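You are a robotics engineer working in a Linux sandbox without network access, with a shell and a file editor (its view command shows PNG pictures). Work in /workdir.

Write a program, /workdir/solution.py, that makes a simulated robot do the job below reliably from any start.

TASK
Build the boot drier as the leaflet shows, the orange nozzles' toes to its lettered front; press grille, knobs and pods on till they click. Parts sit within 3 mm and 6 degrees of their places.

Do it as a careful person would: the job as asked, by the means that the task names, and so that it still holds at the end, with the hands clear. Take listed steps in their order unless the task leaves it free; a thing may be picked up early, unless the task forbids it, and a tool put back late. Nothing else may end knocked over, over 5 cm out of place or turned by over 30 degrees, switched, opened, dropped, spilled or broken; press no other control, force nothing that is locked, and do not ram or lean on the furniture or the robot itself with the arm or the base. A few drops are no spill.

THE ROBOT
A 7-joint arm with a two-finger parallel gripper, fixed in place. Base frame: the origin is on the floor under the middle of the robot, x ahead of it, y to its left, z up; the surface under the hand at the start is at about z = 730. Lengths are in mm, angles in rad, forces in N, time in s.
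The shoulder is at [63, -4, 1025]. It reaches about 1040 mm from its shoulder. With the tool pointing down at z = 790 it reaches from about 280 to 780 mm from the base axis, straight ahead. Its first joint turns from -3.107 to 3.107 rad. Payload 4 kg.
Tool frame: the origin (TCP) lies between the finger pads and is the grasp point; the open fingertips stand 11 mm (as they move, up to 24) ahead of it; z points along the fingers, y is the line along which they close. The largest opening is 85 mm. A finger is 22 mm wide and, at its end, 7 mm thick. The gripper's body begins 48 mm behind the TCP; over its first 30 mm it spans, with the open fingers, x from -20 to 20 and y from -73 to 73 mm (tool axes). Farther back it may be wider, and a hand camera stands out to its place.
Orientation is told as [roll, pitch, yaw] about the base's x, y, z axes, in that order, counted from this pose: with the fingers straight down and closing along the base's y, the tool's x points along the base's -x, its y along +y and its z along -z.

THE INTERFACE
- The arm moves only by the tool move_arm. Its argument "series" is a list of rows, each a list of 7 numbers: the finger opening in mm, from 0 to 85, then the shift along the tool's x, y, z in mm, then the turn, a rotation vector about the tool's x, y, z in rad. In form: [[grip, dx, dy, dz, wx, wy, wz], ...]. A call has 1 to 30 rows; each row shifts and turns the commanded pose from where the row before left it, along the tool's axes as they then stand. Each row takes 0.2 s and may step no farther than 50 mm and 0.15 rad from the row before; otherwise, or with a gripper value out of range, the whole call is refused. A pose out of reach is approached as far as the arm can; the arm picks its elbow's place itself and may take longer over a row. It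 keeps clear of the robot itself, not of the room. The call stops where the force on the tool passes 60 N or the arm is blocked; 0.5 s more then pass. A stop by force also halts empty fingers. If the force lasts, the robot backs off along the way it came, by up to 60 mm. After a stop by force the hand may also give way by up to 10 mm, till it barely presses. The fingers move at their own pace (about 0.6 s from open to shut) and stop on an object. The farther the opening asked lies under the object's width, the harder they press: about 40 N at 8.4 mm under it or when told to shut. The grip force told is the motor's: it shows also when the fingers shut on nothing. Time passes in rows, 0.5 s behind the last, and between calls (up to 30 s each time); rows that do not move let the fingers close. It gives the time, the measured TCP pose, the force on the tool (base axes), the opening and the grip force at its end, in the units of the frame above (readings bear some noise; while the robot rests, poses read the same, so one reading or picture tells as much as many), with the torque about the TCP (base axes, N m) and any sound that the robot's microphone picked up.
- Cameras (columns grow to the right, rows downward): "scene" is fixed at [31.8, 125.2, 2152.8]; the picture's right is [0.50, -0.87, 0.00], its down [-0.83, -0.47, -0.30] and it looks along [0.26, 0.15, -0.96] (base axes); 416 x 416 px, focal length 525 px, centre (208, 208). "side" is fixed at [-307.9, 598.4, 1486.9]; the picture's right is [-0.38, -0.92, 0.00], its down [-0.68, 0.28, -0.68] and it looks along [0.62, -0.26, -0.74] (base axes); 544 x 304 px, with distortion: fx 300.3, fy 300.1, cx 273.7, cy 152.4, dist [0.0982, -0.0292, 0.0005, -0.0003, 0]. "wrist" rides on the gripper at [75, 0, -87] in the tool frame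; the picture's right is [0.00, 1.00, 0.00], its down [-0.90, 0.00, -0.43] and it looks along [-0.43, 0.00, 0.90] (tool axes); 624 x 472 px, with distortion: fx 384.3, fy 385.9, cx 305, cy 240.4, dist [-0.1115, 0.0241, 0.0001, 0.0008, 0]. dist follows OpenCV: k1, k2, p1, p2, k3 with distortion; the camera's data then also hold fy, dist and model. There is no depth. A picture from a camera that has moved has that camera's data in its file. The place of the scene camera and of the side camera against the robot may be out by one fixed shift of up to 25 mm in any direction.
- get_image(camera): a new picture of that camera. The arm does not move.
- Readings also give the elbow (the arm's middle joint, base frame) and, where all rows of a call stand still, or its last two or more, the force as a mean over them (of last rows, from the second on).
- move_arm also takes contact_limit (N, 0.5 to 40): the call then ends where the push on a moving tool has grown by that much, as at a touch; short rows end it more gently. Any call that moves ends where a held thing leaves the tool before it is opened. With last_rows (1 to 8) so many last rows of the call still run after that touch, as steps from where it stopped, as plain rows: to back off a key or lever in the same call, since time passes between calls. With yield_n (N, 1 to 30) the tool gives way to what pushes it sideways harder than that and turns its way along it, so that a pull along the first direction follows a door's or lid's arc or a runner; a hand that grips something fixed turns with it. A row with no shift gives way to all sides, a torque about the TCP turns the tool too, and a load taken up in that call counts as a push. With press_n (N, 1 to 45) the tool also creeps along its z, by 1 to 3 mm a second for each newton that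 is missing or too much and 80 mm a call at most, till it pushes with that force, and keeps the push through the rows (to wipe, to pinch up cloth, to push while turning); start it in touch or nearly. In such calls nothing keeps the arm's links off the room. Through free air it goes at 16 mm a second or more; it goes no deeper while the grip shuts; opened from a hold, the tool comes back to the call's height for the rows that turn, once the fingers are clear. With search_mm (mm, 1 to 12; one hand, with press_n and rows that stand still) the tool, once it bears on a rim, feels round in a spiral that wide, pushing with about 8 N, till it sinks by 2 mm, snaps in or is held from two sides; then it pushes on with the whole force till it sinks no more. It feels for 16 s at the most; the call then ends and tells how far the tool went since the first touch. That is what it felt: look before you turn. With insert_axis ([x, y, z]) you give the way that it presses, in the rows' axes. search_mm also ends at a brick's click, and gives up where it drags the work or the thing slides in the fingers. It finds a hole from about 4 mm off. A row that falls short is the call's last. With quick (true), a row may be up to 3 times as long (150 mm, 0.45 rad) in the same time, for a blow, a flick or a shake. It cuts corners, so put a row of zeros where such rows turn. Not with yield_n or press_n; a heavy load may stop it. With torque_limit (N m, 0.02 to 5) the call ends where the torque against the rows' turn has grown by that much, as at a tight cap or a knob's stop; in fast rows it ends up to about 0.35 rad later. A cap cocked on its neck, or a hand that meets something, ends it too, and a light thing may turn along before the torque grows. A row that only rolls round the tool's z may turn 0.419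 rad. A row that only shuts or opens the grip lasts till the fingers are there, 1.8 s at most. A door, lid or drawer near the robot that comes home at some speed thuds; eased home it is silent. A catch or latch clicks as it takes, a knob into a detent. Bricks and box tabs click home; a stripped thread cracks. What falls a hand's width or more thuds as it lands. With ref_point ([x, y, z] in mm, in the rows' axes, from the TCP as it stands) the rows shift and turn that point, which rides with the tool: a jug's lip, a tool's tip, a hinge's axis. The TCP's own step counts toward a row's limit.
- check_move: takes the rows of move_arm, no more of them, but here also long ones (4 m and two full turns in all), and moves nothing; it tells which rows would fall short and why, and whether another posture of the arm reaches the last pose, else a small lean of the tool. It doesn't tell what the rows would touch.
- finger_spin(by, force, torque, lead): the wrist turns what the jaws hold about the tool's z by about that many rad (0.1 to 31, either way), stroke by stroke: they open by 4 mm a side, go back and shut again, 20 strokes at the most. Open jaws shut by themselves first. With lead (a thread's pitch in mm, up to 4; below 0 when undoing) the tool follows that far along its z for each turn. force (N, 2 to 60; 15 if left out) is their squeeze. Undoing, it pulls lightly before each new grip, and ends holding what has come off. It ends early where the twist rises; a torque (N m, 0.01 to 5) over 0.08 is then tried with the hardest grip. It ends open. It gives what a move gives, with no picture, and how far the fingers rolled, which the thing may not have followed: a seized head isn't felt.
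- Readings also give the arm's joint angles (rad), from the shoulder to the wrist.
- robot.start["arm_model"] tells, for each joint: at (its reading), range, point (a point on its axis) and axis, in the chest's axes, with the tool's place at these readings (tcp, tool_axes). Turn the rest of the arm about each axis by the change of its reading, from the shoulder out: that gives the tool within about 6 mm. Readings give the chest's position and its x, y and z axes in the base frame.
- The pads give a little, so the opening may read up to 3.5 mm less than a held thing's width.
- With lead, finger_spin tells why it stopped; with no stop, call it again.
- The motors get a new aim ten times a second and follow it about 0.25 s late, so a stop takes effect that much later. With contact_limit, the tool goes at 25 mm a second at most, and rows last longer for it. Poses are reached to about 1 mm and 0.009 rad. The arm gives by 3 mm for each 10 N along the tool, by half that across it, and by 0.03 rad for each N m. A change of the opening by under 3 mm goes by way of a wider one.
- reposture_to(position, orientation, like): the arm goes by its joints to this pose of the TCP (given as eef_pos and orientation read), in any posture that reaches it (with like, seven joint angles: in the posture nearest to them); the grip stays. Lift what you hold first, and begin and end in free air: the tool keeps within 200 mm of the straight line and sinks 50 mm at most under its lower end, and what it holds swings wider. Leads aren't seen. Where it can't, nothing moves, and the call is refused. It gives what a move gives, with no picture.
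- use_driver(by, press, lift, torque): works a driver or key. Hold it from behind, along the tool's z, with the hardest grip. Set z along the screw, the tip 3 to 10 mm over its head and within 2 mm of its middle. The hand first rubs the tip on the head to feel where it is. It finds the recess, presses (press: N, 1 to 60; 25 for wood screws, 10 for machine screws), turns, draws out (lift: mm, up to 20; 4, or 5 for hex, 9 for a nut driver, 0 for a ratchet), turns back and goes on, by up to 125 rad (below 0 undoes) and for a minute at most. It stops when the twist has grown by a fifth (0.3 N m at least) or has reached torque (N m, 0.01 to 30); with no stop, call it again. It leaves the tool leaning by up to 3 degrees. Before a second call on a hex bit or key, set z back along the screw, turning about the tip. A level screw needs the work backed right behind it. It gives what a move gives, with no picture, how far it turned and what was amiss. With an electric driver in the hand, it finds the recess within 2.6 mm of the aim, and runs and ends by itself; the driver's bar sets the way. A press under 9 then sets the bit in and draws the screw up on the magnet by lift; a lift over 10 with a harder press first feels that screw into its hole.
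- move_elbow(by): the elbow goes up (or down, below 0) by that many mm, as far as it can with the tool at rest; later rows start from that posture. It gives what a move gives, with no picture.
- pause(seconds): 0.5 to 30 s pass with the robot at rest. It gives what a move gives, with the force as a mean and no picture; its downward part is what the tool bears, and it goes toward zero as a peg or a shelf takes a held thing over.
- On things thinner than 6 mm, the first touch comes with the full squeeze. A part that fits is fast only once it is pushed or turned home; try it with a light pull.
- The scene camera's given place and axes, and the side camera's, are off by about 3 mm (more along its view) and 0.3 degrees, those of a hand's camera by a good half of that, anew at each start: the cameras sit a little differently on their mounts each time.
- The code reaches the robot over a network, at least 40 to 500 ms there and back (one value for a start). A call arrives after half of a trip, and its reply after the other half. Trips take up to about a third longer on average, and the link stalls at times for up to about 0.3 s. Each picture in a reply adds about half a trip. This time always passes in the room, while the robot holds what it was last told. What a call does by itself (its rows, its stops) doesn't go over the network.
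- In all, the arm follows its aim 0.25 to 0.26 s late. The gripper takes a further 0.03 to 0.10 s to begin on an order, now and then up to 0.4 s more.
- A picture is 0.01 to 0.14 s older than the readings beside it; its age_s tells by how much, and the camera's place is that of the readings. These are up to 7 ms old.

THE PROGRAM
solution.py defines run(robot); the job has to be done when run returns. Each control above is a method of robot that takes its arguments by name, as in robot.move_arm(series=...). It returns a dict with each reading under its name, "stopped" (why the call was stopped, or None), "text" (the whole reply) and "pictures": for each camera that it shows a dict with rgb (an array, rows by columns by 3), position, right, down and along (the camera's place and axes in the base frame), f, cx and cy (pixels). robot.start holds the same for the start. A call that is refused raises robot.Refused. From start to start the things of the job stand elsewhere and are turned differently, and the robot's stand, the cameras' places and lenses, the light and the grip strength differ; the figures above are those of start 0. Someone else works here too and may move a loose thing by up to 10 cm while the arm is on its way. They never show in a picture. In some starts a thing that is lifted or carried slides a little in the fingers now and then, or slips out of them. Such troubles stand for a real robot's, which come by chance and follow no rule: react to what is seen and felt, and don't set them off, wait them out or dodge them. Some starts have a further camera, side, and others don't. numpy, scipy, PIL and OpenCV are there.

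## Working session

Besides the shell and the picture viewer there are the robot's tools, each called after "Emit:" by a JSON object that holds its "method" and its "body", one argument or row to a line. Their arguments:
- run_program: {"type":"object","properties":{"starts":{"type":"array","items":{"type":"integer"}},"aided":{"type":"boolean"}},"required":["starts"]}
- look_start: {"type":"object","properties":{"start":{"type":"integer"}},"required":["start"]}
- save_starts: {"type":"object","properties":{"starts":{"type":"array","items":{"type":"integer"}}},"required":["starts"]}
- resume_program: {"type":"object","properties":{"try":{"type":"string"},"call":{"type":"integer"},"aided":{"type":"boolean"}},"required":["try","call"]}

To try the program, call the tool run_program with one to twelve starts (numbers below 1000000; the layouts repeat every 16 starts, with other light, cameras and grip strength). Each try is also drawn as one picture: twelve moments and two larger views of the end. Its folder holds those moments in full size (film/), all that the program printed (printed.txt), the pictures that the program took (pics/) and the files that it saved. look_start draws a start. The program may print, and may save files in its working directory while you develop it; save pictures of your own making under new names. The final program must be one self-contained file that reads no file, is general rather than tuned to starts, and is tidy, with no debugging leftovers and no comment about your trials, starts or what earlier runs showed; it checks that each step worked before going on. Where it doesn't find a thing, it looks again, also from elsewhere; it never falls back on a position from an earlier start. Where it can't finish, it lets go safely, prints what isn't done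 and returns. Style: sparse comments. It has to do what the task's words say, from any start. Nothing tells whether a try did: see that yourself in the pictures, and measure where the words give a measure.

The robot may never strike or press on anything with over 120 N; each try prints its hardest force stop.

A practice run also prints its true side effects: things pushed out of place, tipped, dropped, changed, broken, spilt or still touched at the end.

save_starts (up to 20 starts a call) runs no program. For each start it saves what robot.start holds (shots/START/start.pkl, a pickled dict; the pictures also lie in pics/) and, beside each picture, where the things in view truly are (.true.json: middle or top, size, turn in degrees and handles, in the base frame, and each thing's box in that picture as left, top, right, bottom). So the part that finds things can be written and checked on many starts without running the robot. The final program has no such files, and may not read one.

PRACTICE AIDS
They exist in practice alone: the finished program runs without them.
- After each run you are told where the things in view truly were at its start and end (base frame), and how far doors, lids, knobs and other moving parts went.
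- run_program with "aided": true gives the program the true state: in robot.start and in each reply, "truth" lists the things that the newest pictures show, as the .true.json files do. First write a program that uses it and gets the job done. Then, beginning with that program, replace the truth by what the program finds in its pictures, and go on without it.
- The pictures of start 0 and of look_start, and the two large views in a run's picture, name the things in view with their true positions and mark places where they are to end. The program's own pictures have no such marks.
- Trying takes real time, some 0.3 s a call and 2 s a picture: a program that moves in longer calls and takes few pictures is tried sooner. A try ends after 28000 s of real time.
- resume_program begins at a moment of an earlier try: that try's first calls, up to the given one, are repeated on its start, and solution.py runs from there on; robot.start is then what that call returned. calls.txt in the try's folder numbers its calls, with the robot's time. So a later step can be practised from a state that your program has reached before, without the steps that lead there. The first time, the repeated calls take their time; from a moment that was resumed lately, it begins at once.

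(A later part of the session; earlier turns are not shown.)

```bash
cd /workdir; cat src/p4_move.py
```

```text
# ---------------------------------------------------------------- moving

UPPER_ARM, FOREARM, WRIST = 420.8, 314.3, 310.0
FREE_AIR = TABLE_Z + 370


class Trouble(Exception):
    pass


class Short(Trouble):
    """The arm cannot go all the way, though it has touched nothing."""


class Arm:
    def __init__(self, robot):
        self.robot, self.grip, self.width, self.heard = robot, 85.0, None, ''
        self.bias, self.sightings = np.zeros(3), 0
        joints = np.array(robot.start['arm_model']['point'])
        self.shoulder = np.array([*joints[0, :2], joints[1, 2]]) + robot.start['chest position']
        self.read(robot.start)

    def read(self, reply):
        self.p = self.bias + reply['eef_pos']
        self.R = Rotation.from_euler('xyz', reply['orientation']).as_matrix() @ DOWN
        self.opening, self.roll = reply['opening'], reply['joint angles'][6] + np.pi
        self.reply, self.stopped, self.cramped = reply, reply['stopped'], "robot's body" in reply['text']
        self.heard += str(reply.get('heard', ''))

    def agree(self, p):
        """Learns the offset between the readings and the tool's place as the camera's data give it."""
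        self.sightings += 1
        change = (p - self.p) / min(self.sightings, 6)
        self.bias, self.p = self.bias + change, self.p + change

    def rest(self):
        self.read(self.robot.pause(seconds=0.5))
        self.check_hold()

    def azimuth(self, p):
        return np.arctan2(p[1] - self.shoulder[1], p[0] - self.shoulder[0])

    def links(self, p, R):
        """With the elbow up: the wrist's place from the shoulder, the level way out to it, the forearm's direction."""
        wrist = p - WRIST * R[:, 2] - self.shoulder
        reach, out = norm(wrist), wrist * [1, 1, 0] / norm(wrist[:2])
        slope = angle(Z, wrist) + np.arccos(np.clip((reach ** 2 + FOREARM ** 2 - UPPER_ARM ** 2)
                                                    / (2 * reach * FOREARM), -1, 1))
        return wrist, out, out * np.sin(slope) + Z * np.cos(slope)

    def posture(self, p, R):
        """The wrist's distance and bend, the forearm's twist, the hand's roll and the elbow's lead."""
        wrist, out, forearm = self.links(p, R)
        hinge, elbow = cross(forearm, R[:, 2]), wrist - FOREARM * forearm
        roll = np.arctan2(cross(R[:, 1], hinge) @ R[:, 2], hinge @ R[:, 1]) % TAU
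        return norm(wrist), angle(forearm, R[:, 2]), angle(cross(Z, out), hinge), roll, elbow @ out

    def forearm_room(self, p, R, bodies):
        """The forearm's least distance from the bodies, allowing for an elbow that swings aside."""
        if (p - WRIST * R[:, 2])[2] > TABLE_Z + 325:
            return 60
        (wrist, _, forearm), back = self.links(p, R), np.arange(40, 250, 40)
        tall = [body for body in bodies if not isinstance(body.shape, Kind) or body.p[2] > TABLE_Z + 50]
        return (distance(tall, self.shoulder + wrist - np.outer(back, forearm)) - 42 - 0.3 * back).min()

    def strain(self, p, R):
        """How awkward a pose is for the arm; infinite where it is out of reach."""
        reach, bend, twist, roll, lead = self.posture(p, R)
        if not (250 < reach < 730 and 0.3 < bend < 1.95 and twist < 1.7 and abs(roll - np.pi) < 2.65):
            return np.inf
        return max(0, reach - 700, 280 - reach, 60 - lead) / 30 + max(0, abs(roll - np.pi) - 2.1) * 2 + 0.3 * twist

    def reposture(self, p, R):
        """Goes by the joints to a pose in free air, to end with the elbow up and ahead."""
        like = (self.azimuth(p - WRIST * R[:, 2]), 0.6, 0, 1.2, 0, 1.4, self.posture(p, R)[3] - np.pi)
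        with contextlib.suppress(self.robot.Refused):
            self.read(self.robot.reposture_to(position=(p - self.bias).tolist(), like=[float(q) for q in like],
                                              orientation=Rotation.from_matrix(R @ DOWN.T).as_euler('xyz').tolist()))

    def move_elbow(self, by):
        """Raises or lowers the elbow, and tells whether it went."""
        elbow = np.array(self.reply['elbow'])
        with contextlib.suppress(self.robot.Refused):
            self.read(self.robot.move_elbow(by=by))
        return norm(elbow - self.reply['elbow']) > 30

    def straighten(self):
        """Raises an elbow that has drifted aside, and brings back a shoulder that has turned over."""
        lead, aside, _ = (self.reply['elbow'] - self.shoulder) @ upright(self.azimuth(self.p - WRIST * self.R[:, 2]))
        if lead > 60 and self.reply['joint angles'][1] < 0:
            self.call(self.rows([(self.p + max(0, FREE_AIR - self.p[2]) * Z, self.R)]))
            self.rest()
            self.reposture(self.p, self.R)
        elif abs(aside) > 125:
            self.move_elbow(200)

    def duck(self, clear):
        """Gains room from the robot's body by swinging the elbow aside, if need be after a small, clear move."""
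        for change in ([0, 0, -30], [0, -30, 0], [-0.3 * np.sign(self.azimuth(self.p)), 0, 0], [0, 30, 0]):
            if self.move_elbow(-20):
                return
            mark = self.polar(self.p, self.R, self.roll)
            poses = [self.pose(step) for step in self.legs(mark, mark + [*change, 0, 0, 0])]
            if clear(poses):
                with contextlib.suppress(Short):
                    self.follow(poses)

    def polar(self, p, R, roll):
        """A pose as azimuth, radius, height, yaw and tilt about the arm's first axis, the yaw nearest to roll."""
        azimuth = self.azimuth(p)
        R = upright(-azimuth) @ R @ DOWN
        axis = cross(Z, R[:, 2])
        tilt = axis / (norm(axis) + 1e-12) * angle(Z, R[:, 2])
        yaw = roll + wrap(rotvec(turn(-tilt) @ R)[2] - roll)
        return np.array([azimuth, norm((p - self.shoulder)[:2]), p[2], yaw, tilt[0], tilt[1]])

    def pose(self, polar):
        """The inverse of polar, drawn in or out to where the wrist reaches."""
        azimuth, radius, z, yaw, *tilt = polar
        R = upright(azimuth) @ turn([*tilt, 0]) @ upright(yaw) @ DOWN
        p = np.array([*(self.shoulder + upright(azimuth) @ X * radius)[:2], z])
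        wrist = p - WRIST * R[:, 2] - self.shoulder
        near, far = (np.sqrt(max(limit ** 2 - wrist[2] ** 2, 1)) for limit in (250, 730))
        p[:2] += wrist[:2] * (np.clip(norm(wrist[:2]), near, far) / norm(wrist[:2]) - 1)
        return p, R

    def ends(self, p, R):
        return self.polar(self.p, self.R, self.roll), self.polar(p, R, self.posture(p, R)[3])

    @staticmethod
    def legs(*marks):
        """Polar poses a row apart from mark to mark, with a halt at each."""
        poses = []
        for u, v in itertools.pairwise(marks):
            d = v - u
            n = max(norm([d[0] * max(u[1], v[1]), d[1], d[2]]) / 42, (abs(d[0] + d[3]) + norm(d[4:])) / 0.13)
            if n > 0.02:
                poses += [*np.linspace(u, v, int(n) + 2)[1:], v.copy()]
        return poses

    def arc(self, p, R, level=0.0, veer=0.0):
        """Poses that swing about the arm's first axis to a goal, at no less than a level."""
        a, b = self.ends(p, R)
        tops = [end + [veer, 0, max(level - end[2], 0), 0, 0, 0] for end in (a, b)]
        return [self.pose(mark) for mark in self.legs(a, *tops, b)] + [(p, R)]

    def rows(self, poses, step=48.0):
        rows, (p0, R0) = [], (self.p, self.R)
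        for p, R in poses:
            shift, spin = p - p0, rotvec(R0.T @ R)
            n = int(max(norm(shift) / step, norm(spin) / 0.145)) + 1
            for i in range(n):
                rows.append([float(v) for v in (self.grip, *(shift / n @ R0 @ turn(spin * i / n)), *(spin / n))])
            p0, R0 = p, R
        return rows

    def call(self, rows, **options):
        try:
            self.read(self.robot.move_arm(series=rows, **options))
        except self.robot.Refused as refusal:
            raise Trouble(refusal)
        if self.width and 'left the tool' in str(self.stopped):
            self.rest()
        self.check_hold()

    def check_hold(self):
        if self.width and self.opening < self.width - 7:
            self.width = None
            raise Trouble('it slipped out of the fingers')

    def follow(self, poses, step=48.0):
        rows = self.rows(poses, step)
        for i in range(0, len(rows), 30):
            self.call(rows[i:i + 30])
            if self.cramped or 'out of reach' in self.reply['text']:
                break
            if self.stopped:
                raise Trouble(self.stopped)
        p, R = poses[-1]
        if norm(p - self.p) > 15 or norm(rotvec(self.R.T @ R)) > 0.06:
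            raise Short('the arm fell short')

    def shift(self, p, step=20.0):
        self.follow([(p, self.R)] * 2, step)

    def feel(self, p, limit, R=None, step=5.0):
        """Goes slowly toward a place and tells whether something was touched on the way."""
        rows = self.rows([(p, self.R if R is None else R)], max(step, norm(p - self.p) / 28))
        self.call(rows, contact_limit=limit)
        return self.stopped is not None

    def search(self):
        """Feels round on a rim for the way down."""
        self.call([[self.grip] + [0.0] * 6] * 2, press_n=10, search_mm=5, insert_axis=(-self.R[2]).tolist())
        self.feel(self.p - 3 * Z, 4)

    def wipe(self, stroke):
        self.call(self.rows([(self.p, self.R)] * 3 + [(self.p + stroke, self.R)], 4), press_n=6)

    def fingers(self, grip):
        self.grip, self.width = float(grip), None
        self.call([[self.grip] + [0.0] * 6] * 2)


def clearance(points, p, R, bodies):
    """The least distance from the bodies, up to 60 mm, of points that ride with the tool."""
    points = points @ R.T + p
    low, high = points.min(0) - 160, points.max(0) + 160
    near = [b for b in bodies if not isinstance(b.shape, Kind) or ((b.p > low) & (b.p < high)).all()]
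    return min(distance(near, points).min(), 60)


def crowding(points, p, R, bodies):
    """A cost for little room about the hand, infinite where it would touch."""
    if clearance(points, p, R, bodies) < 1.5:
        return np.inf
    return (max(0, 9 - clearance(points, p + 6 * Z, R, bodies)) / 3) ** 2


def cheapest(options, extra, patience=400, enough=400):
    """The option (cost, ...) with the least sum of its cost and extra(*rest), as (sum, result of extra)."""
    best = (np.inf, None)
    for cost, *rest in sorted(options, key=lambda option: option[0])[:patience]:
        if cost >= best[0] - 0.15 or not enough:
            break
        more, result = extra(*rest)
        enough -= int(more < np.inf)
        if cost + more < best[0]:
            best = (cost + more, result)
    return best
```

```bash
cd /workdir; cat src/p5_plan.py
```

```text
# ---------------------------------------------------------------- planning

class Slot:
    """A place in the assembly: the foot's seat in the base's frame and the height at which it first engages."""

    def __init__(self, label, kind, at, seat, mouth, on=None, shoulder=None):
        self.label, self.kind, self.at, self.seat, self.mouth = label, kind, at, seat, mouth
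        self.on, self.shoulder = on, shoulder

    def body(self, world):
        p = world.base.world([*self.at, self.seat])
        if self.on in world.placed:
            p[:2] = world.placed[self.on].p[:2]
        return Body(self.kind, p, upright(rotvec(world.base.R)[2] - np.pi / 2))


def leaflet_steps():
    sides = ('left', 'right')
    names = [f'{row} {side}' for row in ('rear', 'front') for side in sides]
    risers = [Slot(f'{name} riser', RISER, at, 0, 20) for name, at in zip(names, REAR + FRONT)]
    extensions = [Slot(f'{side} extension', EXTENSION, s.at, 75, 95, s) for side, s in zip(sides, risers)]
    return ([Slot('blue knob', BLUE_KNOB, TIME, 0, 12.5), Slot('red knob', RED_KNOB, HEAT, 0, 12.5),
             Slot('filter', FILTER, (0, 0), 0, 9.5)]
            + [Slot(f'{side} pod', POD, at, 0, 12) for side, at in zip(sides, SOCKETS)]
            + [Slot('grille', GRILLE, (0, 0), 0, 18)] + risers
            + [Slot(f'{name} cup', CUP, s.at, 26, 95, s, shoulder=75) for name, s in zip(names, risers)]
            + extensions + [Slot(f'{side} cone', CONE, s.at, 75, 95, s) for side, s in zip(sides, risers[2:])]
            + [Slot(f'{side} boot', BOOT, s.at, 130, 150, s) for side, s in zip(sides, extensions)])


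class Grasp:
    """A way to take a part: its pose in the tool's frame, the opening to come with, and where it is to go."""

    def __init__(self, part, hold, width, opening, back):
        self.part, self.hold, self.width, self.opening, self.back = part, hold, width, opening, back
        self.goal, self.direct = None, False

    def pose(self, back=0.0):
        p, R = self.part.holder(self.hold)
        return p - back * R[:, 2], R


def floor_poses(hold, width, stance):
    """How a held part can be left on a floor at the origin: standing (stance 0), lying (1) or upside down (2).

    Each pose comes with the hand's lean; a round part left aslant rocks onto its foot.
    """
    kind, poses = hold.shape, []
    slant = 0.45 * np.arctan2(2 * kind.radius, kind.height)
    for lean in ([0, slant, -slant][:3 if kind.round else 1], [kind.lying, -kind.lying], [np.pi] * kind.round)[stance]:
        part = Body(kind, np.zeros(3), turn((Y if kind.round else X) * lean))
        part.p -= [*part.middle[:2], part.world(kind.corners)[:, 2].min()]
        p, R = part.holder(hold)
        if R[2, 2] < -0.45 and (hand_points(width, width) @ R[2]).min() + p[2] > 1.5:
            poses.append((np.arccos(min(-R[2, 2], 1)), part))
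    return poses


Grip = collections.namedtuple('Grip', 'cost hold width tips leans')


@functools.lru_cache(maxsize=None)
def grips_for(kind):
    """The ways to hold a kind of part, each with the least lean of the hand that leaves it in each stance."""
    ways, grips = [], []
    for rank, grip in enumerate(kind.grips):
        spins = [0] if kind.round else np.arange(24) * TAU / 24 if rank else (0, np.pi)
        ways += [(2 * (rank > 0), upright(spin) @ turn(Y * tilt), 0, *grip)
                 for spin in spins for tilt in np.arange(48) * TAU / 48]
    if kind.round and kind.height < 76:  # by its two ends, also off its axis
        ways += [(3 + abs(aside) / 4, turn(Y * np.pi / 2) @ upright(side * np.pi / 2), aside, kind.height / 2,
                  kind.height, 4) for side in (-1, 1) for aside in (-6, 0, 6)]
    for cost, R, aside, site, width, depth in ways:
        for less in range(0, depth, 3):
            hold = Body(kind, [aside, 0, tip_ahead(width) - depth + less] - site * (R @ DOWN)[2], (R @ DOWN).T)
            if hold.distance(hand_points(width + 4, width)).min() > 0.5:
                leans = [min([lean for lean, _ in floor_poses(hold, width, stance)], default=np.inf)
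                         for stance in range(3)]
                tips = grid([-11, 11], [-width / 2 - 10, width / 2 + 10], [tip_ahead(width)]) - hold.p
                grips.append(Grip(cost + 0.3 * less, hold, width, tips, leans))
    return grips


class Planner:
    HOVER, RELEASE = 14, 14
    TILTS = np.vstack([np.zeros(3), CIRCLE[::6] * 0.22, CIRCLE[::6] * 0.44])

    def __init__(self, arm, world):
        self.arm, self.world = arm, world

    def effort(self, p, R, others):
        cost = self.arm.strain(p, R)
        return cost if cost < np.inf and self.arm.forearm_room(p, R, others) > 0 else np.inf

    @staticmethod
    def grips_on(part):
        """The grips that come to a part from above, as (cost, part turned about its axis, grip)."""
        grips, turns = grips_for(part.shape), [part.R]
        if part.shape.round:
            level = part.R.T @ cross(Z, part.R[:, 2])
            first = np.arctan2(-level[0], level[1]) if norm(level) > 0.1 else 0.0
            turns = [part.R @ upright(first + spin) for spin in np.arange(24) * TAU / 24]
        ups = np.einsum('gij,tj->tgi', [grip.hold.R for grip in grips], np.array(turns)[:, 2])
        leans, slopes = np.arccos(np.clip(-ups[..., 2], -1, 1)), np.abs(ups[..., 1])
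        tips = np.einsum('tgi,gki->tgk', ups, [grip.tips for grip in grips]).min(2)
        above = tips > (part.shape.corners @ part.R[2]).min() + 1
        parts = [Body(part.shape, part.p, R) for R in turns]
        return [(grips[g].cost + 1.5 * leans[t, g] + 3 * slopes[t, g], parts[t], grips[g])
                for t, g in np.argwhere((leans < 1.07) & (slopes < 0.62) & above)]

    def reach_for(self, part, grip, others):
        """The cost of coming to a grip, with the grasp."""
        (p, R), width = part.holder(grip.hold), grip.width
        top = max(self.world.tray.p[2] + 103, part.world(part.shape.corners)[:, 2].max() + 22)
        back = np.clip((top - p[2]) / -R[2, 2] + 25, 55, 135)
        cost = max(self.effort(q, R, others) for q in (p, p - back * R[:, 2], p + 45 * Z))
        best = (np.inf, None)
        if cost < np.inf:  # the camera should see the part, before and in the grip
            sight = np.linspace(grip.hold.middle, [CAMERA, CAMERA - back * Z], 12)[2:].reshape(-1, 3)
            cost += np.clip(2 - clearance(sight, p, R, others) / 3, 0, 4)
        for spare, extra in ((6, 2), (10, 0.7), (18, 0)) if cost < np.inf else ():
            opening = min(width + spare, 85)
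            points = hand_points(opening, width)
            total = cost + extra + crowding(points, p, R, others)
            if total == np.inf:
                break
            on_the_way = (p - k * R[:, 2] for k in (10, 22, 0.6 * back, back))
            if total < best[0] and all(clearance(points, q, R, others) > 2 and clearance(points, q, R, [part]) > 0.5
                                       for q in on_the_way):
                best = (total, Grasp(part, grip.hold, width, opening, back))
        return best

    def leave_cost(self, goal, hold, width, rise, others):
        p, R = goal.holder(hold)
        cost = max(self.effort(q, R, others) for q in (p, p + rise * Z, p - 70 * R[:, 2]))
        if cost == np.inf or R[2, 2] > -0.45 or clearance(hand_points(width, width), p, R, others) < 0.8:
            return np.inf, None
        points = hand_points(min(width + self.RELEASE, 85), width)
        if any(clearance(points, p - back * R[:, 2], R, others) < 3 for back in (35, 70)):
            return np.inf, None
        return cost + crowding(points, p, R, others), goal

    def seat(self, slot, hold, width, others, slack):
        """The best turn of a held part in its slot, if the hand stays higher by slack."""
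        seat, hold, options = slot.body(self.world), Body(slot.kind, hold.p + slack * Z, hold.R), []
        for spin in np.arange(16) * TAU / 16 if slot.kind.round else [0]:
            goal = Body(slot.kind, seat.p, upright(spin) @ seat.R)
            p, R = goal.holder(hold)
            options.append((norm((p + R @ CAMERA - self.world.base.p)[:2]) / 200, goal))
        rise = slot.mouth - slot.seat + self.HOVER + 10
        return cheapest(options, lambda goal: self.leave_cost(goal, hold, width, rise, others))

    def free_spots(self, part, others, shun, tries=0):
        """Roomy places on the tray, away from its front edge, each with a cost; the choice varies with the tries."""
        tray = self.world.tray
        a, b, _ = tray.shape.solids[0][1] - 50
        spots = tray.world(grid(np.arange(-a, a, 20), np.arange(-b, b, 20), [0]))
        room = distance([body for body in others if body is not tray and body is not self.world.table], spots + 12 * Z)
        room = np.minimum(room, distance(shun, spots) - 90) - np.hypot(*part.shape.corners[:, :2].T).max()
        cost = np.abs(norm((spots - self.arm.shoulder)[:, :2]) - 470) / 90 + norm(spots - part.p) / 400
        cost, chosen = cost + np.maximum(0, 75 - room) / 14 + np.maximum(0, -tray.local(spots)[:, 1]) / 45, []
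        for i in np.argsort(cost + np.random.default_rng(tries).uniform(0, tries, len(cost))):
            if room[i] > 12 and len(chosen) < 24 and all(norm(spots[i] - spot) > 55 for _, spot in chosen):
                chosen.append((cost[i], spots[i]))
        return chosen

    def onward(self, part, stance, others, patience=40):
        """The cost of taking a part up so that it can be left in a better stance."""
        options = [option for option in self.grips_on(part) if min(option[2].leans[:stance]) < 0.95]
        return cheapest(options, lambda turned, grip: self.reach_for(turned, grip, others), patience, 3)[0]

    def rest(self, hold, width, spots, stance, others, known):
        """The best pose on a free spot in which to leave a held part for a better grasp; known caches onward."""
        kind, options = hold.shape, []
        for (lean, part), (cost, spot), spin in itertools.product(floor_poses(hold, width, stance), spots,
                                                                  np.arange(12) * TAU / 12):
            goal, out = part.carried(spot, upright(spin)), upright(self.arm.azimuth(spot)) @ X
            if not stance:
                cost += 2 * goal.lean if kind.round else 2 * max(0, goal.R[:, 0] @ out + 0.3)
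            options.append((cost + 2 * lean ** 2, goal))

        def check(goal):
            if distance(others, goal.world(kind.corners) + 16 * Z).min() < 12:
                return np.inf, None
            key = (*goal.p.round(), *goal.R[:, 2 if kind.round else 0].round(1))
            cost = known.get(key, 0) + self.leave_cost(goal, hold, width, 45, others)[0]
            if stance and cost < np.inf and key not in known:
                known[key] = self.onward(goal, stance, others) / 2
                cost += known[key]
            return cost, goal

        return cheapest(options, check, 800, 10)

    def berth(self, hold, width, others):
        """A pose in which to be rid of a held part: in the best stance, else turned as it is."""
        part = hold.carried(self.arm.p, self.arm.R)
        spots = self.free_spots(part, others, [])
        if not spots:
            raise Trouble('there is no room to put it down')
        lowest = min(part.world(part.shape.corners)[:, 2].min(),
                     (hand_points(width, width) @ self.arm.R[2]).min() + self.arm.p[2])
        part.p = part.p + spots[0][1] - [*part.middle[:2], lowest]
        return next(filter(None, (self.rest(hold, width, spots, stance, others, {})[1] for stance in range(3))), part)

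    def grasp(self, part, slot, failed=(), shun=()):
        """Plans to take a part straight to its slot, if any, or else to where it can be taken up better."""
        others, known = self.world.bodies(without=part), {}
        grips, spots = self.grips_on(part), self.free_spots(part, others, shun, len(failed))
        starts, ends = {}, {}

        def whole(i, stance):
            _, turned, grip = grips[i]
            if i not in starts:
                starts[i] = self.reach_for(turned, grip, others)
            cost, grasp = starts[i]
            if grasp is None:
                return np.inf, None
            key = (grip.hold, stance)
            if key not in ends:
                ends[key] = (self.seat(slot, grip.hold, grip.width, others, -1.2 * slot.kind.clicks) if stance is None
                             else self.rest(grip.hold, grip.width, spots, stance, others, known))
            grasp = copy.copy(grasp)
            grasp.goal, grasp.direct = ends[key][1], stance is None
            p, R = grasp.pose()
            cost += 3 * sum(norm(p - q) < 30 and abs(R[:, 1] @ Q[:, 1]) > 0.9 for q, Q in failed)
            return cost + ends[key][0] + 0.08 * abs(self.arm.posture(p, R)[3] - self.arm.roll), grasp

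        best = (np.inf, None)
        for stance, price in [(None, 0)] * bool(slot) + [(0, 9), (1, 20), (2, 31)]:
            if best[0] > price + 4:
                options = []
                for i, (cost, _, grip) in enumerate(grips):
                    tilt = angle(grip.hold.R[:, 2], -Z)
                    if stance is None and tilt < 0.55 and (grip.cost < 2 or not part.shape.clicks):
                        options.append((cost + 2.5 * tilt, i, stance))
                    elif stance is not None and grip.leans[stance] < np.inf:
                        options.append((price + cost + grip.leans[stance] ** 2, i, stance))
                found = cheapest(options, whole, 1500, 150 if stance is None else 20)
                best = found if found[0] < best[0] else best
        return best

    def ways_out(self, part, others):
        """The directions and lengths by which a part can slide to where it is easy to grasp, the shortest first."""
        world, corners = self.world, part.world(part.shape.corners) + 3 * Z
        least, ways = min(distance(others, corners).min(), 1) - 1, CIRCLE[::3] @ world.base.R.T

        def handy(shift):
            return self.onward(Body(part.shape, part.p + shift, part.R), 3, others, 2000) < 9

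        for length in range(20, 460, 20):
            ways = [way for way in ways if distance(others, corners + way * length).min() > least - 0.05 * length
                    and world.on_table((part.middle + way * (length + 40))[:2])
                    and world.floor(part.middle + way * (length + 15)) > world.floor(part.middle) - 20]
            yield from ((way, length) for way in ways if handy(way * length) and handy(way * length * 1.1))

    def shove(self, part, last):
        """Plans a stroke of the shut fingers that moves a hemmed-in part, from behind it or else on its top."""
        others, points, options = self.world.bodies(without=part), hand_points(0, 0), []
        corners, floor = part.world(part.shape.corners), self.world.floor(part.middle)
        top = corners[corners[:, 2] > corners[:, 2].max() - 2]
        top = np.r_[(top.min(0) + top.max(0))[:2] / 2, corners[:, 2].max()]
        tilts = np.vstack([self.TILTS, CIRCLE[::6] * 0.11])
        for way, length in itertools.islice(self.ways_out(part, others), 10):
            rear = part.middle + way * (((corners - part.middle) @ way).min() - 18)
            rolls = part.shape.round * norm(cross(part.R[:, 2], way)[2:]) ** 2
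            tips = [(z / 20, [*rear[:2], floor + z], min(length + 15, 60), True) for z in (5, 15)
                    if floor + z < top[2] - 5] + [(8 - 6 * rolls, top, 30, False)]
            for (cost, tip, stroke, behind), tilt, yaw in itertools.product(tips, tilts, np.arange(8) * TAU / 8):
                R = upright(np.arctan2(way[1], way[0])) @ turn(tilt) @ upright(yaw) @ DOWN
                cost += length / 50 + 3 * norm(tilt) + abs(np.sin(2 * yaw)) + 8 * (way @ last < 0)
                options.append((cost, tip - R[:, 2] * tip_ahead(0), R, way * stroke, behind))

        def check(p, R, stroke, behind):
            cost = 0
            for share, rise in itertools.product((0, 0.5, 1), (0, 20, 45)):
                q = p + share * stroke + rise * Z
                cost = max(cost, self.effort(q, R, others) + crowding(points, q, R, others))
                if cost == np.inf or (behind and not share and clearance(points, q, R, [part]) < 2):
                    return np.inf, None
            return cost, (p, R, stroke, behind)

        return cheapest(options, check, 5000)[1]

    def vantage(self, target, sight, span):
        """A clear pose from which the camera sees a target from span away, along about that sight."""
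        arm, options, points = self.arm, [], hand_points(85, 85)
        bodies, azimuth = self.world.bodies(), arm.azimuth(target)
        for tilt, yaw, extra in itertools.product(self.TILTS, np.arange(1, 12) * TAU / 12, (0, 50)):
            R = upright(azimuth) @ turn(tilt) @ upright(yaw) @ DOWN
            cost = 3 * angle(R @ SIGHT, sight) + 0.4 * norm(tilt) + extra / 70 + 0.1 * abs(yaw - arm.roll)
            options.append((cost, target - R @ (SIGHT * (span + extra) + CAMERA), R))

        def check(p, R):
            cost, line = arm.strain(p, R), np.linspace(target, p + R @ CAMERA, 12)[2:]
            if cost == np.inf or clearance(points, p, R, bodies) < 20 or p[2] < self.world.tray.p[2] + 105:
                return np.inf, None
            return 0.4 * cost + 3 * (distance(bodies, line).min() < 0), (p, R)

        return cheapest(options, check)[1]

    def room(self, points, p, R):
        bodies = self.world.bodies()
        return min(clearance(points, p, R, bodies), self.arm.forearm_room(p, R, bodies) + 15)

    def lack(self, points, poses):
        """By how much the room along a way falls short; infinite where it would touch."""
        poses = [(self.arm.p, self.arm.R)] + poses
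        run = np.cumsum([0] + [norm(a[0] - b[0]) + 60 * norm(rotvec(a[1].T @ b[1]))
                               for a, b in itertools.pairwise(poses)])
        room = np.array([self.room(points, *pose) for pose in poses])
        wanted = np.minimum(20, np.minimum(room[0] + 0.2 * run, room[-1] + 0.2 * (run[-1] - run)) - 2)
        return np.maximum(wanted - room, 0).sum() if (room > np.minimum(wanted, 0)).all() else np.inf

    def route(self, p, R, points):
        """The lowest arc to a pose that keeps the points of the hand clear, also of a part that stands unseen."""
        arm, low = self.arm, min(p[2], self.arm.p[2])
        if norm((p - arm.p)[:2]) > 45 or norm(rotvec(arm.R.T @ R)) > 0.5:
            low = max(low, self.world.tray.p[2] + 108 - min((points @ Q[2]).min() for Q in (R, arm.R)))
        tried, inward = [], np.sign(arm.azimuth(self.world.tray.p) - arm.azimuth(p))
        for veer, level in itertools.product(inward * np.array([0, 0.15, 0.3]), low + np.arange(0, 300, 25)):
            poses = arm.arc(p, R, level, veer)
            tried.append((self.lack(points, poses) + 60 * abs(veer), poses))
            if tried[-1][0] == 60 * abs(veer):
                break
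        cost, poses = min(tried, key=lambda way: way[0])
        if cost == np.inf:
            raise Short('there is no clear way')
        return poses

    def low_route(self, p, R, points, sag):
        """A way, if there is one, low and off the table's edge, so that a load may sag, or fall and not be lost."""
        arm, tray, options = self.arm, self.world.tray, []
        a, b = arm.ends(p, R)
        for inward in (0, 60):
            marks = np.array([a] + arm.legs(a, arm.polar(arm.p + inward * tray.R[:, 1], arm.R, arm.roll),
                                            np.r_[b[:2], a[2], b[3:]]))
            for i in range(len(marks)):
                while self.room(points, *arm.pose(marks[i])) < 20 and marks[i, 2] < a[2] + 300:
                    marks[max(i - 1, 0):, 2] = marks[i, 2] + 8
            marks[:, 2] += sag
            way = arm.legs(a, marks[0]) + [*marks[1:]] + arm.legs(marks[-1], b)
            poses = [arm.pose(mark) for mark in way] + [(p, R)]
            _, depth, height = tray.local(np.array([q for q, _ in poses])).T
            depth = depth + tray.shape.solids[0][1][1] + 30
            options.append((np.exp(-depth / (0.5 * height)).sum() + 0.01 * len(poses), poses))
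        return next((poses for _, poses in sorted(options, key=lambda option: option[0])
                     if self.lack(points, poses) == 0), None)
```

```bash
cd /workdir; cat src/p6_job.py
```

```text
# ---------------------------------------------------------------- the job

class Job:
    def __init__(self, robot):
        self.robot, self.arm, self.eye = robot, Arm(robot), Eye()
        self.steps, self.failed, self.berths = leaflet_steps(), [], []
        self.jams, self.bumps, self.combs, self.stroke = 0, 0, 0, np.zeros(3)
        self.world = self.planner = self.sector = None
        self.hold, self.held_view, self.stale = None, None, False

    def todo(self):
        return [slot for slot in self.steps if self.world is None or slot not in self.world.placed]

    def uncovered(self):
        """The filled slots whose parts can still be taken off."""
        tops = {slot.at: slot for slot in self.steps if slot in self.world.placed}
        return [slot for slot in tops.values() if not slot.kind.clicks]

    def held(self):
        return self.hold.carried(self.arm.p, self.arm.R)

    def hand(self, opening):
        points = hand_points(round(opening), round(opening))
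        return np.vstack([points, self.hold.world(self.hold.shape.corners)]) if self.hold else points

    def go(self, p, R, grip=85.0):
        """Travels to a pose; empty fingers take the given opening as soon as there is room."""
        arm, planner = self.arm, self.planner
        arm.straighten()
        if not self.hold and grip != arm.grip:
            rises = [rise for rise in range(0, 200, 15)
                     if clearance(self.hand(grip), arm.p + rise * Z, arm.R, self.world.parts()) > 8]
            if rises and rises[0]:
                self.go(arm.p + rises[0] * Z, arm.R, arm.grip)
            arm.grip = grip
        points = self.hand(arm.width or arm.grip)
        for tries_left in (3, 2, 1, 0):
            low = self.hold and not self.stale and planner.low_route(p, R, points, 0.15 * self.hold.shape.height)
            try:
                return arm.follow(low or (planner.route(p, R, points) if planner else arm.arc(p, R)))
            except Short:
                if not (tries_left and arm.cramped):
                    raise
            if tries_left == 1 and not self.hold and min(p[2], arm.p[2]) > FREE_AIR - (30 if planner else 130):
                arm.reposture(p, R)
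            else:
                arm.duck(lambda poses: not planner or planner.lack(points, poses) == 0)

    # ---- looking

    def look(self):
        self.arm.rest()
        view = View(self.robot.get_image(camera='wrist')['pictures']['wrist'], self.eye, self.arm.opening)
        self.arm.agree(view.hand[0])
        if self.world and self.world.belied_by(view, [self.held()] if self.hold else []):
            self.stale = True
        return view

    def look_from(self, poses):
        views = []
        for pose in filter(None, poses):
            with contextlib.suppress(Short):
                self.go(*pose)
            if norm(self.arm.p - pose[0]) < 100:
                views.append(self.look())
        return views

    def find_sector(self, tray):
        """The azimuths to sweep: over the tray if it is known, else over the felt that the overhead camera shows."""
        if tray:
            a, b, _ = tray.shape.solids[0][1]
            spots = tray.world(grid(np.arange(-a, a, 10), np.arange(-b, b, 10), [0]))
        else:
            view = View(self.robot.get_image(camera='scene')['pictures']['scene'], Eye())
            rows, columns = np.nonzero(ndimage.binary_erosion(felt_mask(view.rgb), np.ones((3, 3))))
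            if len(rows) < 500:
                return self.arm.azimuth(self.arm.p) + np.array([-0.6, 0.6])
            spots = view.on_plane(np.c_[columns, rows], TABLE_Z + TRAY_HEIGHT)
            spots = spots[norm(spots - np.median(spots, 0)) < 640]
        return np.percentile(self.arm.azimuth(spots.T), [0.5, 99.5]) + [0.18, -0.18]

    def stations(self, radius=560):
        """Poses high over the table, there and back again with the camera on the other side."""
        azimuths = np.linspace(*self.sector, 5)
        stops = [(a, np.pi / 2) for a in azimuths] + [(a, 1.5 * np.pi) for a in azimuths[::-1]]
        return [((self.arm.shoulder + upright(azimuth) @ X * radius) * [1, 1, 0] + FREE_AIR * Z,
                 upright(azimuth + yaw) @ turn(Y * 0.15) @ DOWN)
                for azimuth, yaw in (stops if self.arm.roll < np.pi else stops[::-1])]

    def comb(self):
        """Closer views of the whole table, from another side each time."""
        tray, (a, b, _) = self.world.tray, self.world.tray.shape.solids[0][1]
        sight = tray.R @ upright(2.4 * self.combs) @ turn(X * 0.4 * (self.combs > 0)) @ -Z
        self.combs += 1
        return self.look_from(self.planner.vantage(tray.world([x, y, 0]), sight, 280)
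                              for y, way in ((-b - 20, 1), (0, -1), (b + 40, 1))
                              for x in np.linspace(-a - 60, a + 60, 7)[::way])

    def close_views(self, part):
        axis = part.R[:, 2]
        heading = np.arctan2(axis[1], axis[0]) if part.lean > 0.2 else self.arm.azimuth(part.p)
        return self.look_from(self.planner.vantage(part.middle, upright(heading + a) @ turn(Y * 0.65) @ -Z, 190)
                              for a in (0, np.pi / 2, np.pi))

    def get_bearings(self):
        """Finds tray and base, calibrates the camera on them and finds the parts."""
        views, base, self.sector = [], None, self.find_sector(None)
        for radius in (560, 470, 620):
            views += self.look_from(self.stations(radius))
            if len(views) < 7:
                continue
            felt = np.vstack([np.log(v.smooth + 8)[felt_mask(v.rgb) & (v.open > 0)][::20] for v in views])
            self.eye.felt = np.median(felt, 0) if len(felt) > 1000 else None
            tray = None if self.eye.felt is None else find_tray(views)
            base = tray and find_base(views, tray)
            swept, self.sector = self.sector, self.find_sector(tray)
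            if base and np.abs(self.sector - swept).max() < 0.3:
                break
            for view in views:
                view.cache.clear()
        if not base:
            raise Trouble('the base is nowhere to be seen')
        self.world = World(views, tray, calibrate(base, views))
        self.planner = Planner(self.arm, self.world)
        self.take_stock(views)

    def follow_base(self, views, hiding=()):
        """Keeps up with a nudged base; tells whether the views show it about where it was."""
        world = self.world
        before = settle_base(world.base, views, world, hiding, ())
        after = settle_base(world.base, views, world, hiding, (12, 8, 5, 3, 2) if before.score < 0.6 else ())
        studs = np.c_[FRONT + REAR, np.zeros(4)]
        if after.score > max(before.score + 0.12, 0.4) and norm(after.world(studs) - before.world(studs)).max() > 2.2:
            world.move_base(after)
        return max(before.score, after.score) > 0.3

    def regain_base(self):
        """Takes views of the whole table, and finds the base in them wherever it now stands."""
        world, views = self.world, self.look_from(self.stations())
        if not self.follow_base(views):
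            base = spot_base(views, world.tray, world.placed)
            base = base and settle_base(base, views, world, (), (8, 6, 4, 3, 2, 2))
            if not base or base.score < 0.33:
                raise Trouble('the base is nowhere to be seen')
            world.move_base(base)
        return views

    def take_stock(self, views, seeds=()):
        """Finds the parts that are still needed, combing the table if the views lack some."""
        world = self.world
        for more in (list, self.comb):
            views = views + more()
            wanted = collections.Counter(slot.kind for slot in self.todo())
            wanted.subtract(part.shape for part in world.loose)
            find_parts(+wanted, seeds, views, world, world.tray.p, 620)
            if len(world.loose) >= len(self.todo()):
                break

    def survey(self):
        """Looks anew at the base, at what is on its posts, and at the loose parts."""
        world, views, todo = self.world, self.regain_base(), self.todo()
        on_posts = [self.inspect(slot) for slot in self.uncovered() if not self.sits(slot, views, 1.0)]
        on_posts += [self.inspect(slot) for slot in todo
                     if slot.kind is todo[0].kind and find_on_post(slot, views, world).score > LIKELY]
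        seeds, world.loose = world.loose, [part for part in on_posts if part]
        self.take_stock(views, seeds)
        self.stale = False

    def sits(self, slot, views, limit):
        part = find_on_post(slot, views, self.world)
        return part.score > LIKELY and misfit(part, slot.body(self.world)) < limit

    def inspect(self, slot):
        """Settles from close views whether a slot is filled; a part that sits amiss on it is loose, and returned."""
        world, seat = self.world, slot.body(self.world)
        world.placed[slot] = seat
        part = find_on_post(slot, self.close_views(seat), world)
        if part.score > LIKELY and misfit(part, seat) < 0.8 and not slot.kind.clicks:
            return None
        del world.placed[slot]
        if part.score > LIKELY:
            part.examined = part.score > SURE
            world.loose.append(part)
            return part

    def examine(self, part):
        """Looks closely at a loose part."""
        world, views = self.world, self.close_views(part)
        if views:
            world.loose.remove(part)
            centred = part.seen_from(part.middle, np.eye(3))
            seeds = [centred.carried(part.middle, turn(tilt)) for tilt in (np.zeros(3), *CIRCLE[::12] * 0.44)]
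            found = find_parts({part.shape: 1}, seeds, views, world, part.middle, 70, close=True)
            if not found:
                world.ghosts.append(part)
                raise Trouble(f'the {part.shape.name} is not where it was')
            part = found[0]
        part.examined = True
        return part

    # ---- handling

    def choose(self, slot):
        """The handiest loose part for a slot, with its grasp if there is one; what lies on the base comes first."""
        world, plans = self.world, []
        parts = list(filter(world.on_base, world.loose)) or [part for part in world.loose if part.shape is slot.kind]
        for part in sorted(parts, key=lambda part: (not world.stands(part), norm(part.p - world.base.p))):
            if world.doubts(part) and not part.examined:
                part = self.examine(part)
            plans.append((*self.planner.grasp(part, slot if part.shape is slot.kind else None, self.failed), part))
            if plans[-1][0] < 9:
                break
        if not plans:
            raise Trouble(f'no {slot.kind.name} is to be seen')
        return min(plans, key=lambda plan: plan[0])[1:]

    def shove(self, part):
        """Moves a part some way toward the open; tells whether there was a way."""
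        arm, plan = self.arm, not self.post_of(part) and self.planner.shove(part, self.stroke)
        if plan:
            p, R, self.stroke, behind = plan
            self.go(p + 45 * Z, R, 0)
            arm.fingers(0)
            if not arm.feel(p + 6 * Z, 6):
                touched = arm.feel(p if behind else p - 8 * Z, 4, step=2)
                if behind and not touched:
                    arm.feel(p + self.stroke, 6)
                elif touched and not behind:
                    arm.wipe(self.stroke)
            part.p = part.p + (arm.p - p) * [1, 1, 0] * (0.9 if behind else 0.6)
            part.score, part.examined = 0.0, False
            arm.shift(arm.p + 45 * Z)
        return bool(plan)

    def make_room(self, part):
        """Sets a neighbour of a part aside; tells whether there was one to take."""
        world = self.world
        slots = {world.placed[slot]: slot for slot in self.uncovered() if world.on_base(part)}
        column = part.middle + np.outer([0, 50, 100], Z)
        gaps = {other: other.distance(column).mean() for other in [*world.loose, *slots]}
        for other in sorted(gaps, key=gaps.get):
            grasp = other is not part and gaps[other] < 150 and self.planner.grasp(other, None, self.failed, [part])[1]
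            if grasp:
                if other in slots:
                    world.loose.append(world.placed.pop(slots[other]))
                self.carry(grasp, other, None)
                return True
        return False

    def unjam(self, part):
        """Helps the hand get at a hemmed-in part, mostly by shoving it."""
        self.jams, self.bumps = self.jams + 1, 0
        if not any(remedy(part) for remedy in (self.shove, self.make_room)[::1 if self.jams % 4 else -1]):
            raise Trouble(f'the {part.shape.name} is out of reach')

    def post_of(self, part):
        """The empty slot that a part is on or over, if any."""
        return next((slot for slot in self.todo()
                     if slot.kind is part.shape and norm((slot.body(self.world).p - part.p)[:2]) < 20), None)

    def pick(self, grasp, part):
        """Takes a part, unless the last look at it calls for a closer one first."""
        arm, world, name = self.arm, self.world, part.shape.name
        self.go(*grasp.pose(grasp.back), grasp.opening)
        view, screens = self.look(), world.screens(part)
        seen = sight_part(grasp.part, view, screens)
        odd = seen.score < 0.5 or norm(seen.p - part.p) > 2.5 or looks_flipped(seen, [view], screens)
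        if odd and seen.score > 0.25 and not part.examined:
            self.examine(part)
            return False
        if seen.score < 0.25 or norm(seen.p - part.p) > 4:
            part.examined = False
            raise Trouble(f'the {name} is not where it was')
        grasp.part = seen
        p, R = grasp.pose()
        self.failed.append((p, R))
        if self.stale and len(self.failed) == 1:
            raise Trouble('some other part has been moved')
        arm.follow([grasp.pose(grasp.back)] * 2)
        for back in (16, 6, 0):
            if arm.feel(p - back * R[:, 2], 5, R if back > 6 else None):
                self.bumps += 1
                raise Trouble(f'the fingers met something on the way to the {name}')
        arm.fingers(0)
        if abs(arm.opening - grasp.width + 0.7) > 3:
            arm.fingers(grasp.opening)
            raise Trouble(f'the fingers missed the {name}')
        world.loose.remove(part)
        self.held_view, self.berths = self.look(), []
        self.hold, arm.width = measure_hold(grasp, self.held_view, world), arm.opening
        if not self.lift():
            raise Trouble(f'the {name} is stuck')
        return True

    def lift(self):
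        """Raises the held part off its floor or its post, if it comes."""
        part = self.held()
        slot = self.post_of(part)
        rise = self.world.base.p[2] + slot.mouth + Planner.HOVER - part.p[2] if slot else 30
        return rise < 2 or not self.arm.feel(self.arm.p + rise * Z, 7)

    def track(self):
        """Measures anew how the held part sits in the fingers, and tells how far it has slid."""
        view, hold = self.look(), self.hold
        self.hold, self.held_view = track_hold(hold, self.held_view, view, self.world), view
        return norm(self.hold.p - hold.p)

    def hover(self, goal, height):
        p, R = goal.holder(self.hold)
        self.go(p + height * Z, R)
        return self.track()

    def lower(self, goal, height, limit=6.0, align=False):
        """Takes the held part's foot to a height above a goal; tells whether it touched something first."""
        R = goal.holder(self.hold)[1] if align else self.arm.R
        shift = goal.p + height * Z - R @ self.hold.p - self.arm.p
        shift[:2] *= max(0.4, 1 - 0.6 / (norm(shift[:2]) + 1e-6))  # a small error is mostly the arm's scatter
        return self.arm.feel(self.arm.p + shift, limit, R)

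    def line_up(self, slot):
        """Brings the held part just above its slot, and returns the pose in which it is to end."""
        world, kind = self.world, slot.kind
        for _ in range(4):
            slack = 0 if kind.clicks else 4  # loose fits may sink home by themselves
            goal = self.planner.seat(slot, self.hold, round(self.arm.width), world.bodies(), slack)[1]
            if goal is None:
                raise Trouble(f'the {kind.name} sits badly in the fingers')
            slid = self.hover(goal, slot.mouth - slot.seat + Planner.HOVER)
            if slid > 6 and self.hold.score < 0.6:
                raise Trouble(f'the {kind.name} has shifted in the fingers, and it is unclear how')
            if not self.follow_base([self.held_view], [self.held()]):
                self.regain_base()
                self.hover(Body(kind, slot.body(world).p, goal.R), slot.mouth - slot.seat + Planner.HOVER)
            if slid < 2 and norm(slot.body(world).p - goal.p) < 0.1:
                return goal
        raise Trouble(f'the {kind.name} could not be lined up')

    def push_home(self, slot, goal):
        """Lowers the held part onto its seat, feeling for the way where it bears on a rim."""
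        def hangs(above):
            return 'snap' not in arm.heard and self.held().p[2] > goal.p[2] + above

        arm, mouth = self.arm, slot.mouth - slot.seat
        arm.heard = ''
        for ledge, stop in [(mouth, 0)] if slot.shoulder is None else [(mouth, 58), (slot.shoulder - slot.seat, 0)]:
            for above in (7, 4, 2):
                if self.lower(goal, ledge + above, align=above > 5):
                    break
            self.lower(goal, stop or -3)
            if hangs(stop + 2.5):
                self.track()
            if hangs(stop + 2.5):
                arm.search()
                self.lower(goal, stop or -3)
            if hangs((ledge + stop) / 2):
                return False
        if slot.kind.clicks and 'snap' not in arm.heard:
            arm.feel(arm.p - 14 * Z, 16, step=2)
        return 'snap' in arm.heard or not slot.kind.clicks

    def let_go(self):
        arm, part = self.arm, self.held()
        arm.fingers(min(arm.width + Planner.RELEASE + 2, 85))
        self.hold = None
        behind = max(0, -((part.world(part.shape.corners) - arm.p) @ arm.R[:, 2]).min())
        arm.shift(arm.p - arm.R[:, 2] * (behind + 42))
        return part

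    def insert(self, slot):
        """Fits the held part, lets go of it and checks how it sits."""
        world = self.world
        for _ in range(3):
            if self.push_home(slot, self.line_up(slot)) or not self.lift():
                break
            self.track()
        else:
            raise Trouble('it did not go home')
        part = self.let_go()
        seat = world.placed[slot] = slot.body(world)
        part = sight_placed(part, seat, self.look(), world.screens(seat))
        if part.score > 0.5 and misfit(part, seat) < 0.55:
            world.placed[slot] = part
        elif not slot.kind.clicks and not self.inspect(slot) and slot not in world.placed:
            raise Trouble('it did not stay in its place')

    def put_down(self, goal):
        """Leaves the held part on the tray; if it stops short in a second place too, it just hangs lower than seen."""
        self.berths.append(goal)
        self.hover(goal, 25)
        self.lower(goal, 8, 4, align=True)
        self.lower(goal, -8, 4)
        gap = (self.hand(self.arm.width) @ self.arm.R[2]).min() + self.arm.p[2] - self.world.tray.p[2]
        if gap > 10 and len(self.berths) < 2:
            raise Trouble('something is in the way')
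        self.world.loose.append(self.let_go())

    def carry(self, grasp, part, slot):
        if self.pick(grasp, part):
            if grasp.direct:
                self.insert(slot)
            else:
                self.put_down(grasp.goal)

    def attempt(self, slot):
        grasp, part = self.choose(slot)
        if grasp and self.bumps < 2:
            self.carry(grasp, part, slot)
        elif part.examined:
            self.unjam(part)
        else:
            self.examine(part)
        if slot in self.world.placed:
            self.failed, self.bumps, self.stroke = [], 0, np.zeros(3)
            if self.stale:
                raise Trouble('it is on, but some other part has been moved')

    def recover(self):
        """Gets the hand empty and clear."""
        arm, world = self.arm, self.world
        arm.rest()
        if not arm.width:
            self.hold = None
            if clearance(self.hand(arm.opening), arm.p, arm.R, world.parts()) < 20 or arm.p[2] < world.base.p[2] + 40:
                arm.shift(arm.p - arm.R[:, 2] * 60)
        elif len(self.berths) < 4 and self.lift():
            self.track()
            self.put_down(self.planner.berth(self.hold, round(arm.width), world.bodies() + self.berths))
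        else:
            arm.feel(np.r_[arm.p[:2], world.floor(arm.p)], 4)
            self.let_go()

    def work(self):
        self.get_bearings()
        rounds, upset = collections.Counter(), False
        while True:
            slot = next(iter(self.todo()), None)
            rounds[slot] += 1
            if rounds[slot] > 20:
                raise Trouble('too many setbacks')
            try:
                if slot and not upset:
                    self.attempt(slot)
                    continue
                if upset:
                    self.recover()
                self.survey()
                if not self.todo():
                    return
                upset = False
            except (Trouble, ValueError) as trouble:
                print(f'{slot.label if slot else "last look"}: {trouble}')
                upset = True

    def withdraw(self):
        """Ends with the hand empty and high over the table."""
        for _ in range(6 if self.world else 0):
            try:
                self.recover()
                return self.go(*self.stations()[0])
            except (Trouble, ValueError) as trouble:
                print('withdrawing:', trouble)


def run(robot):
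    job = Job(robot)
    for stage in (job.work, job.withdraw):
        try:
            stage()
        except Exception as trouble:
            print('Stopped:', trouble)
    left = ', '.join(slot.label for slot in job.todo())
    print(f'Not done: {left}.' if left else 'The boot drier is built.')
```

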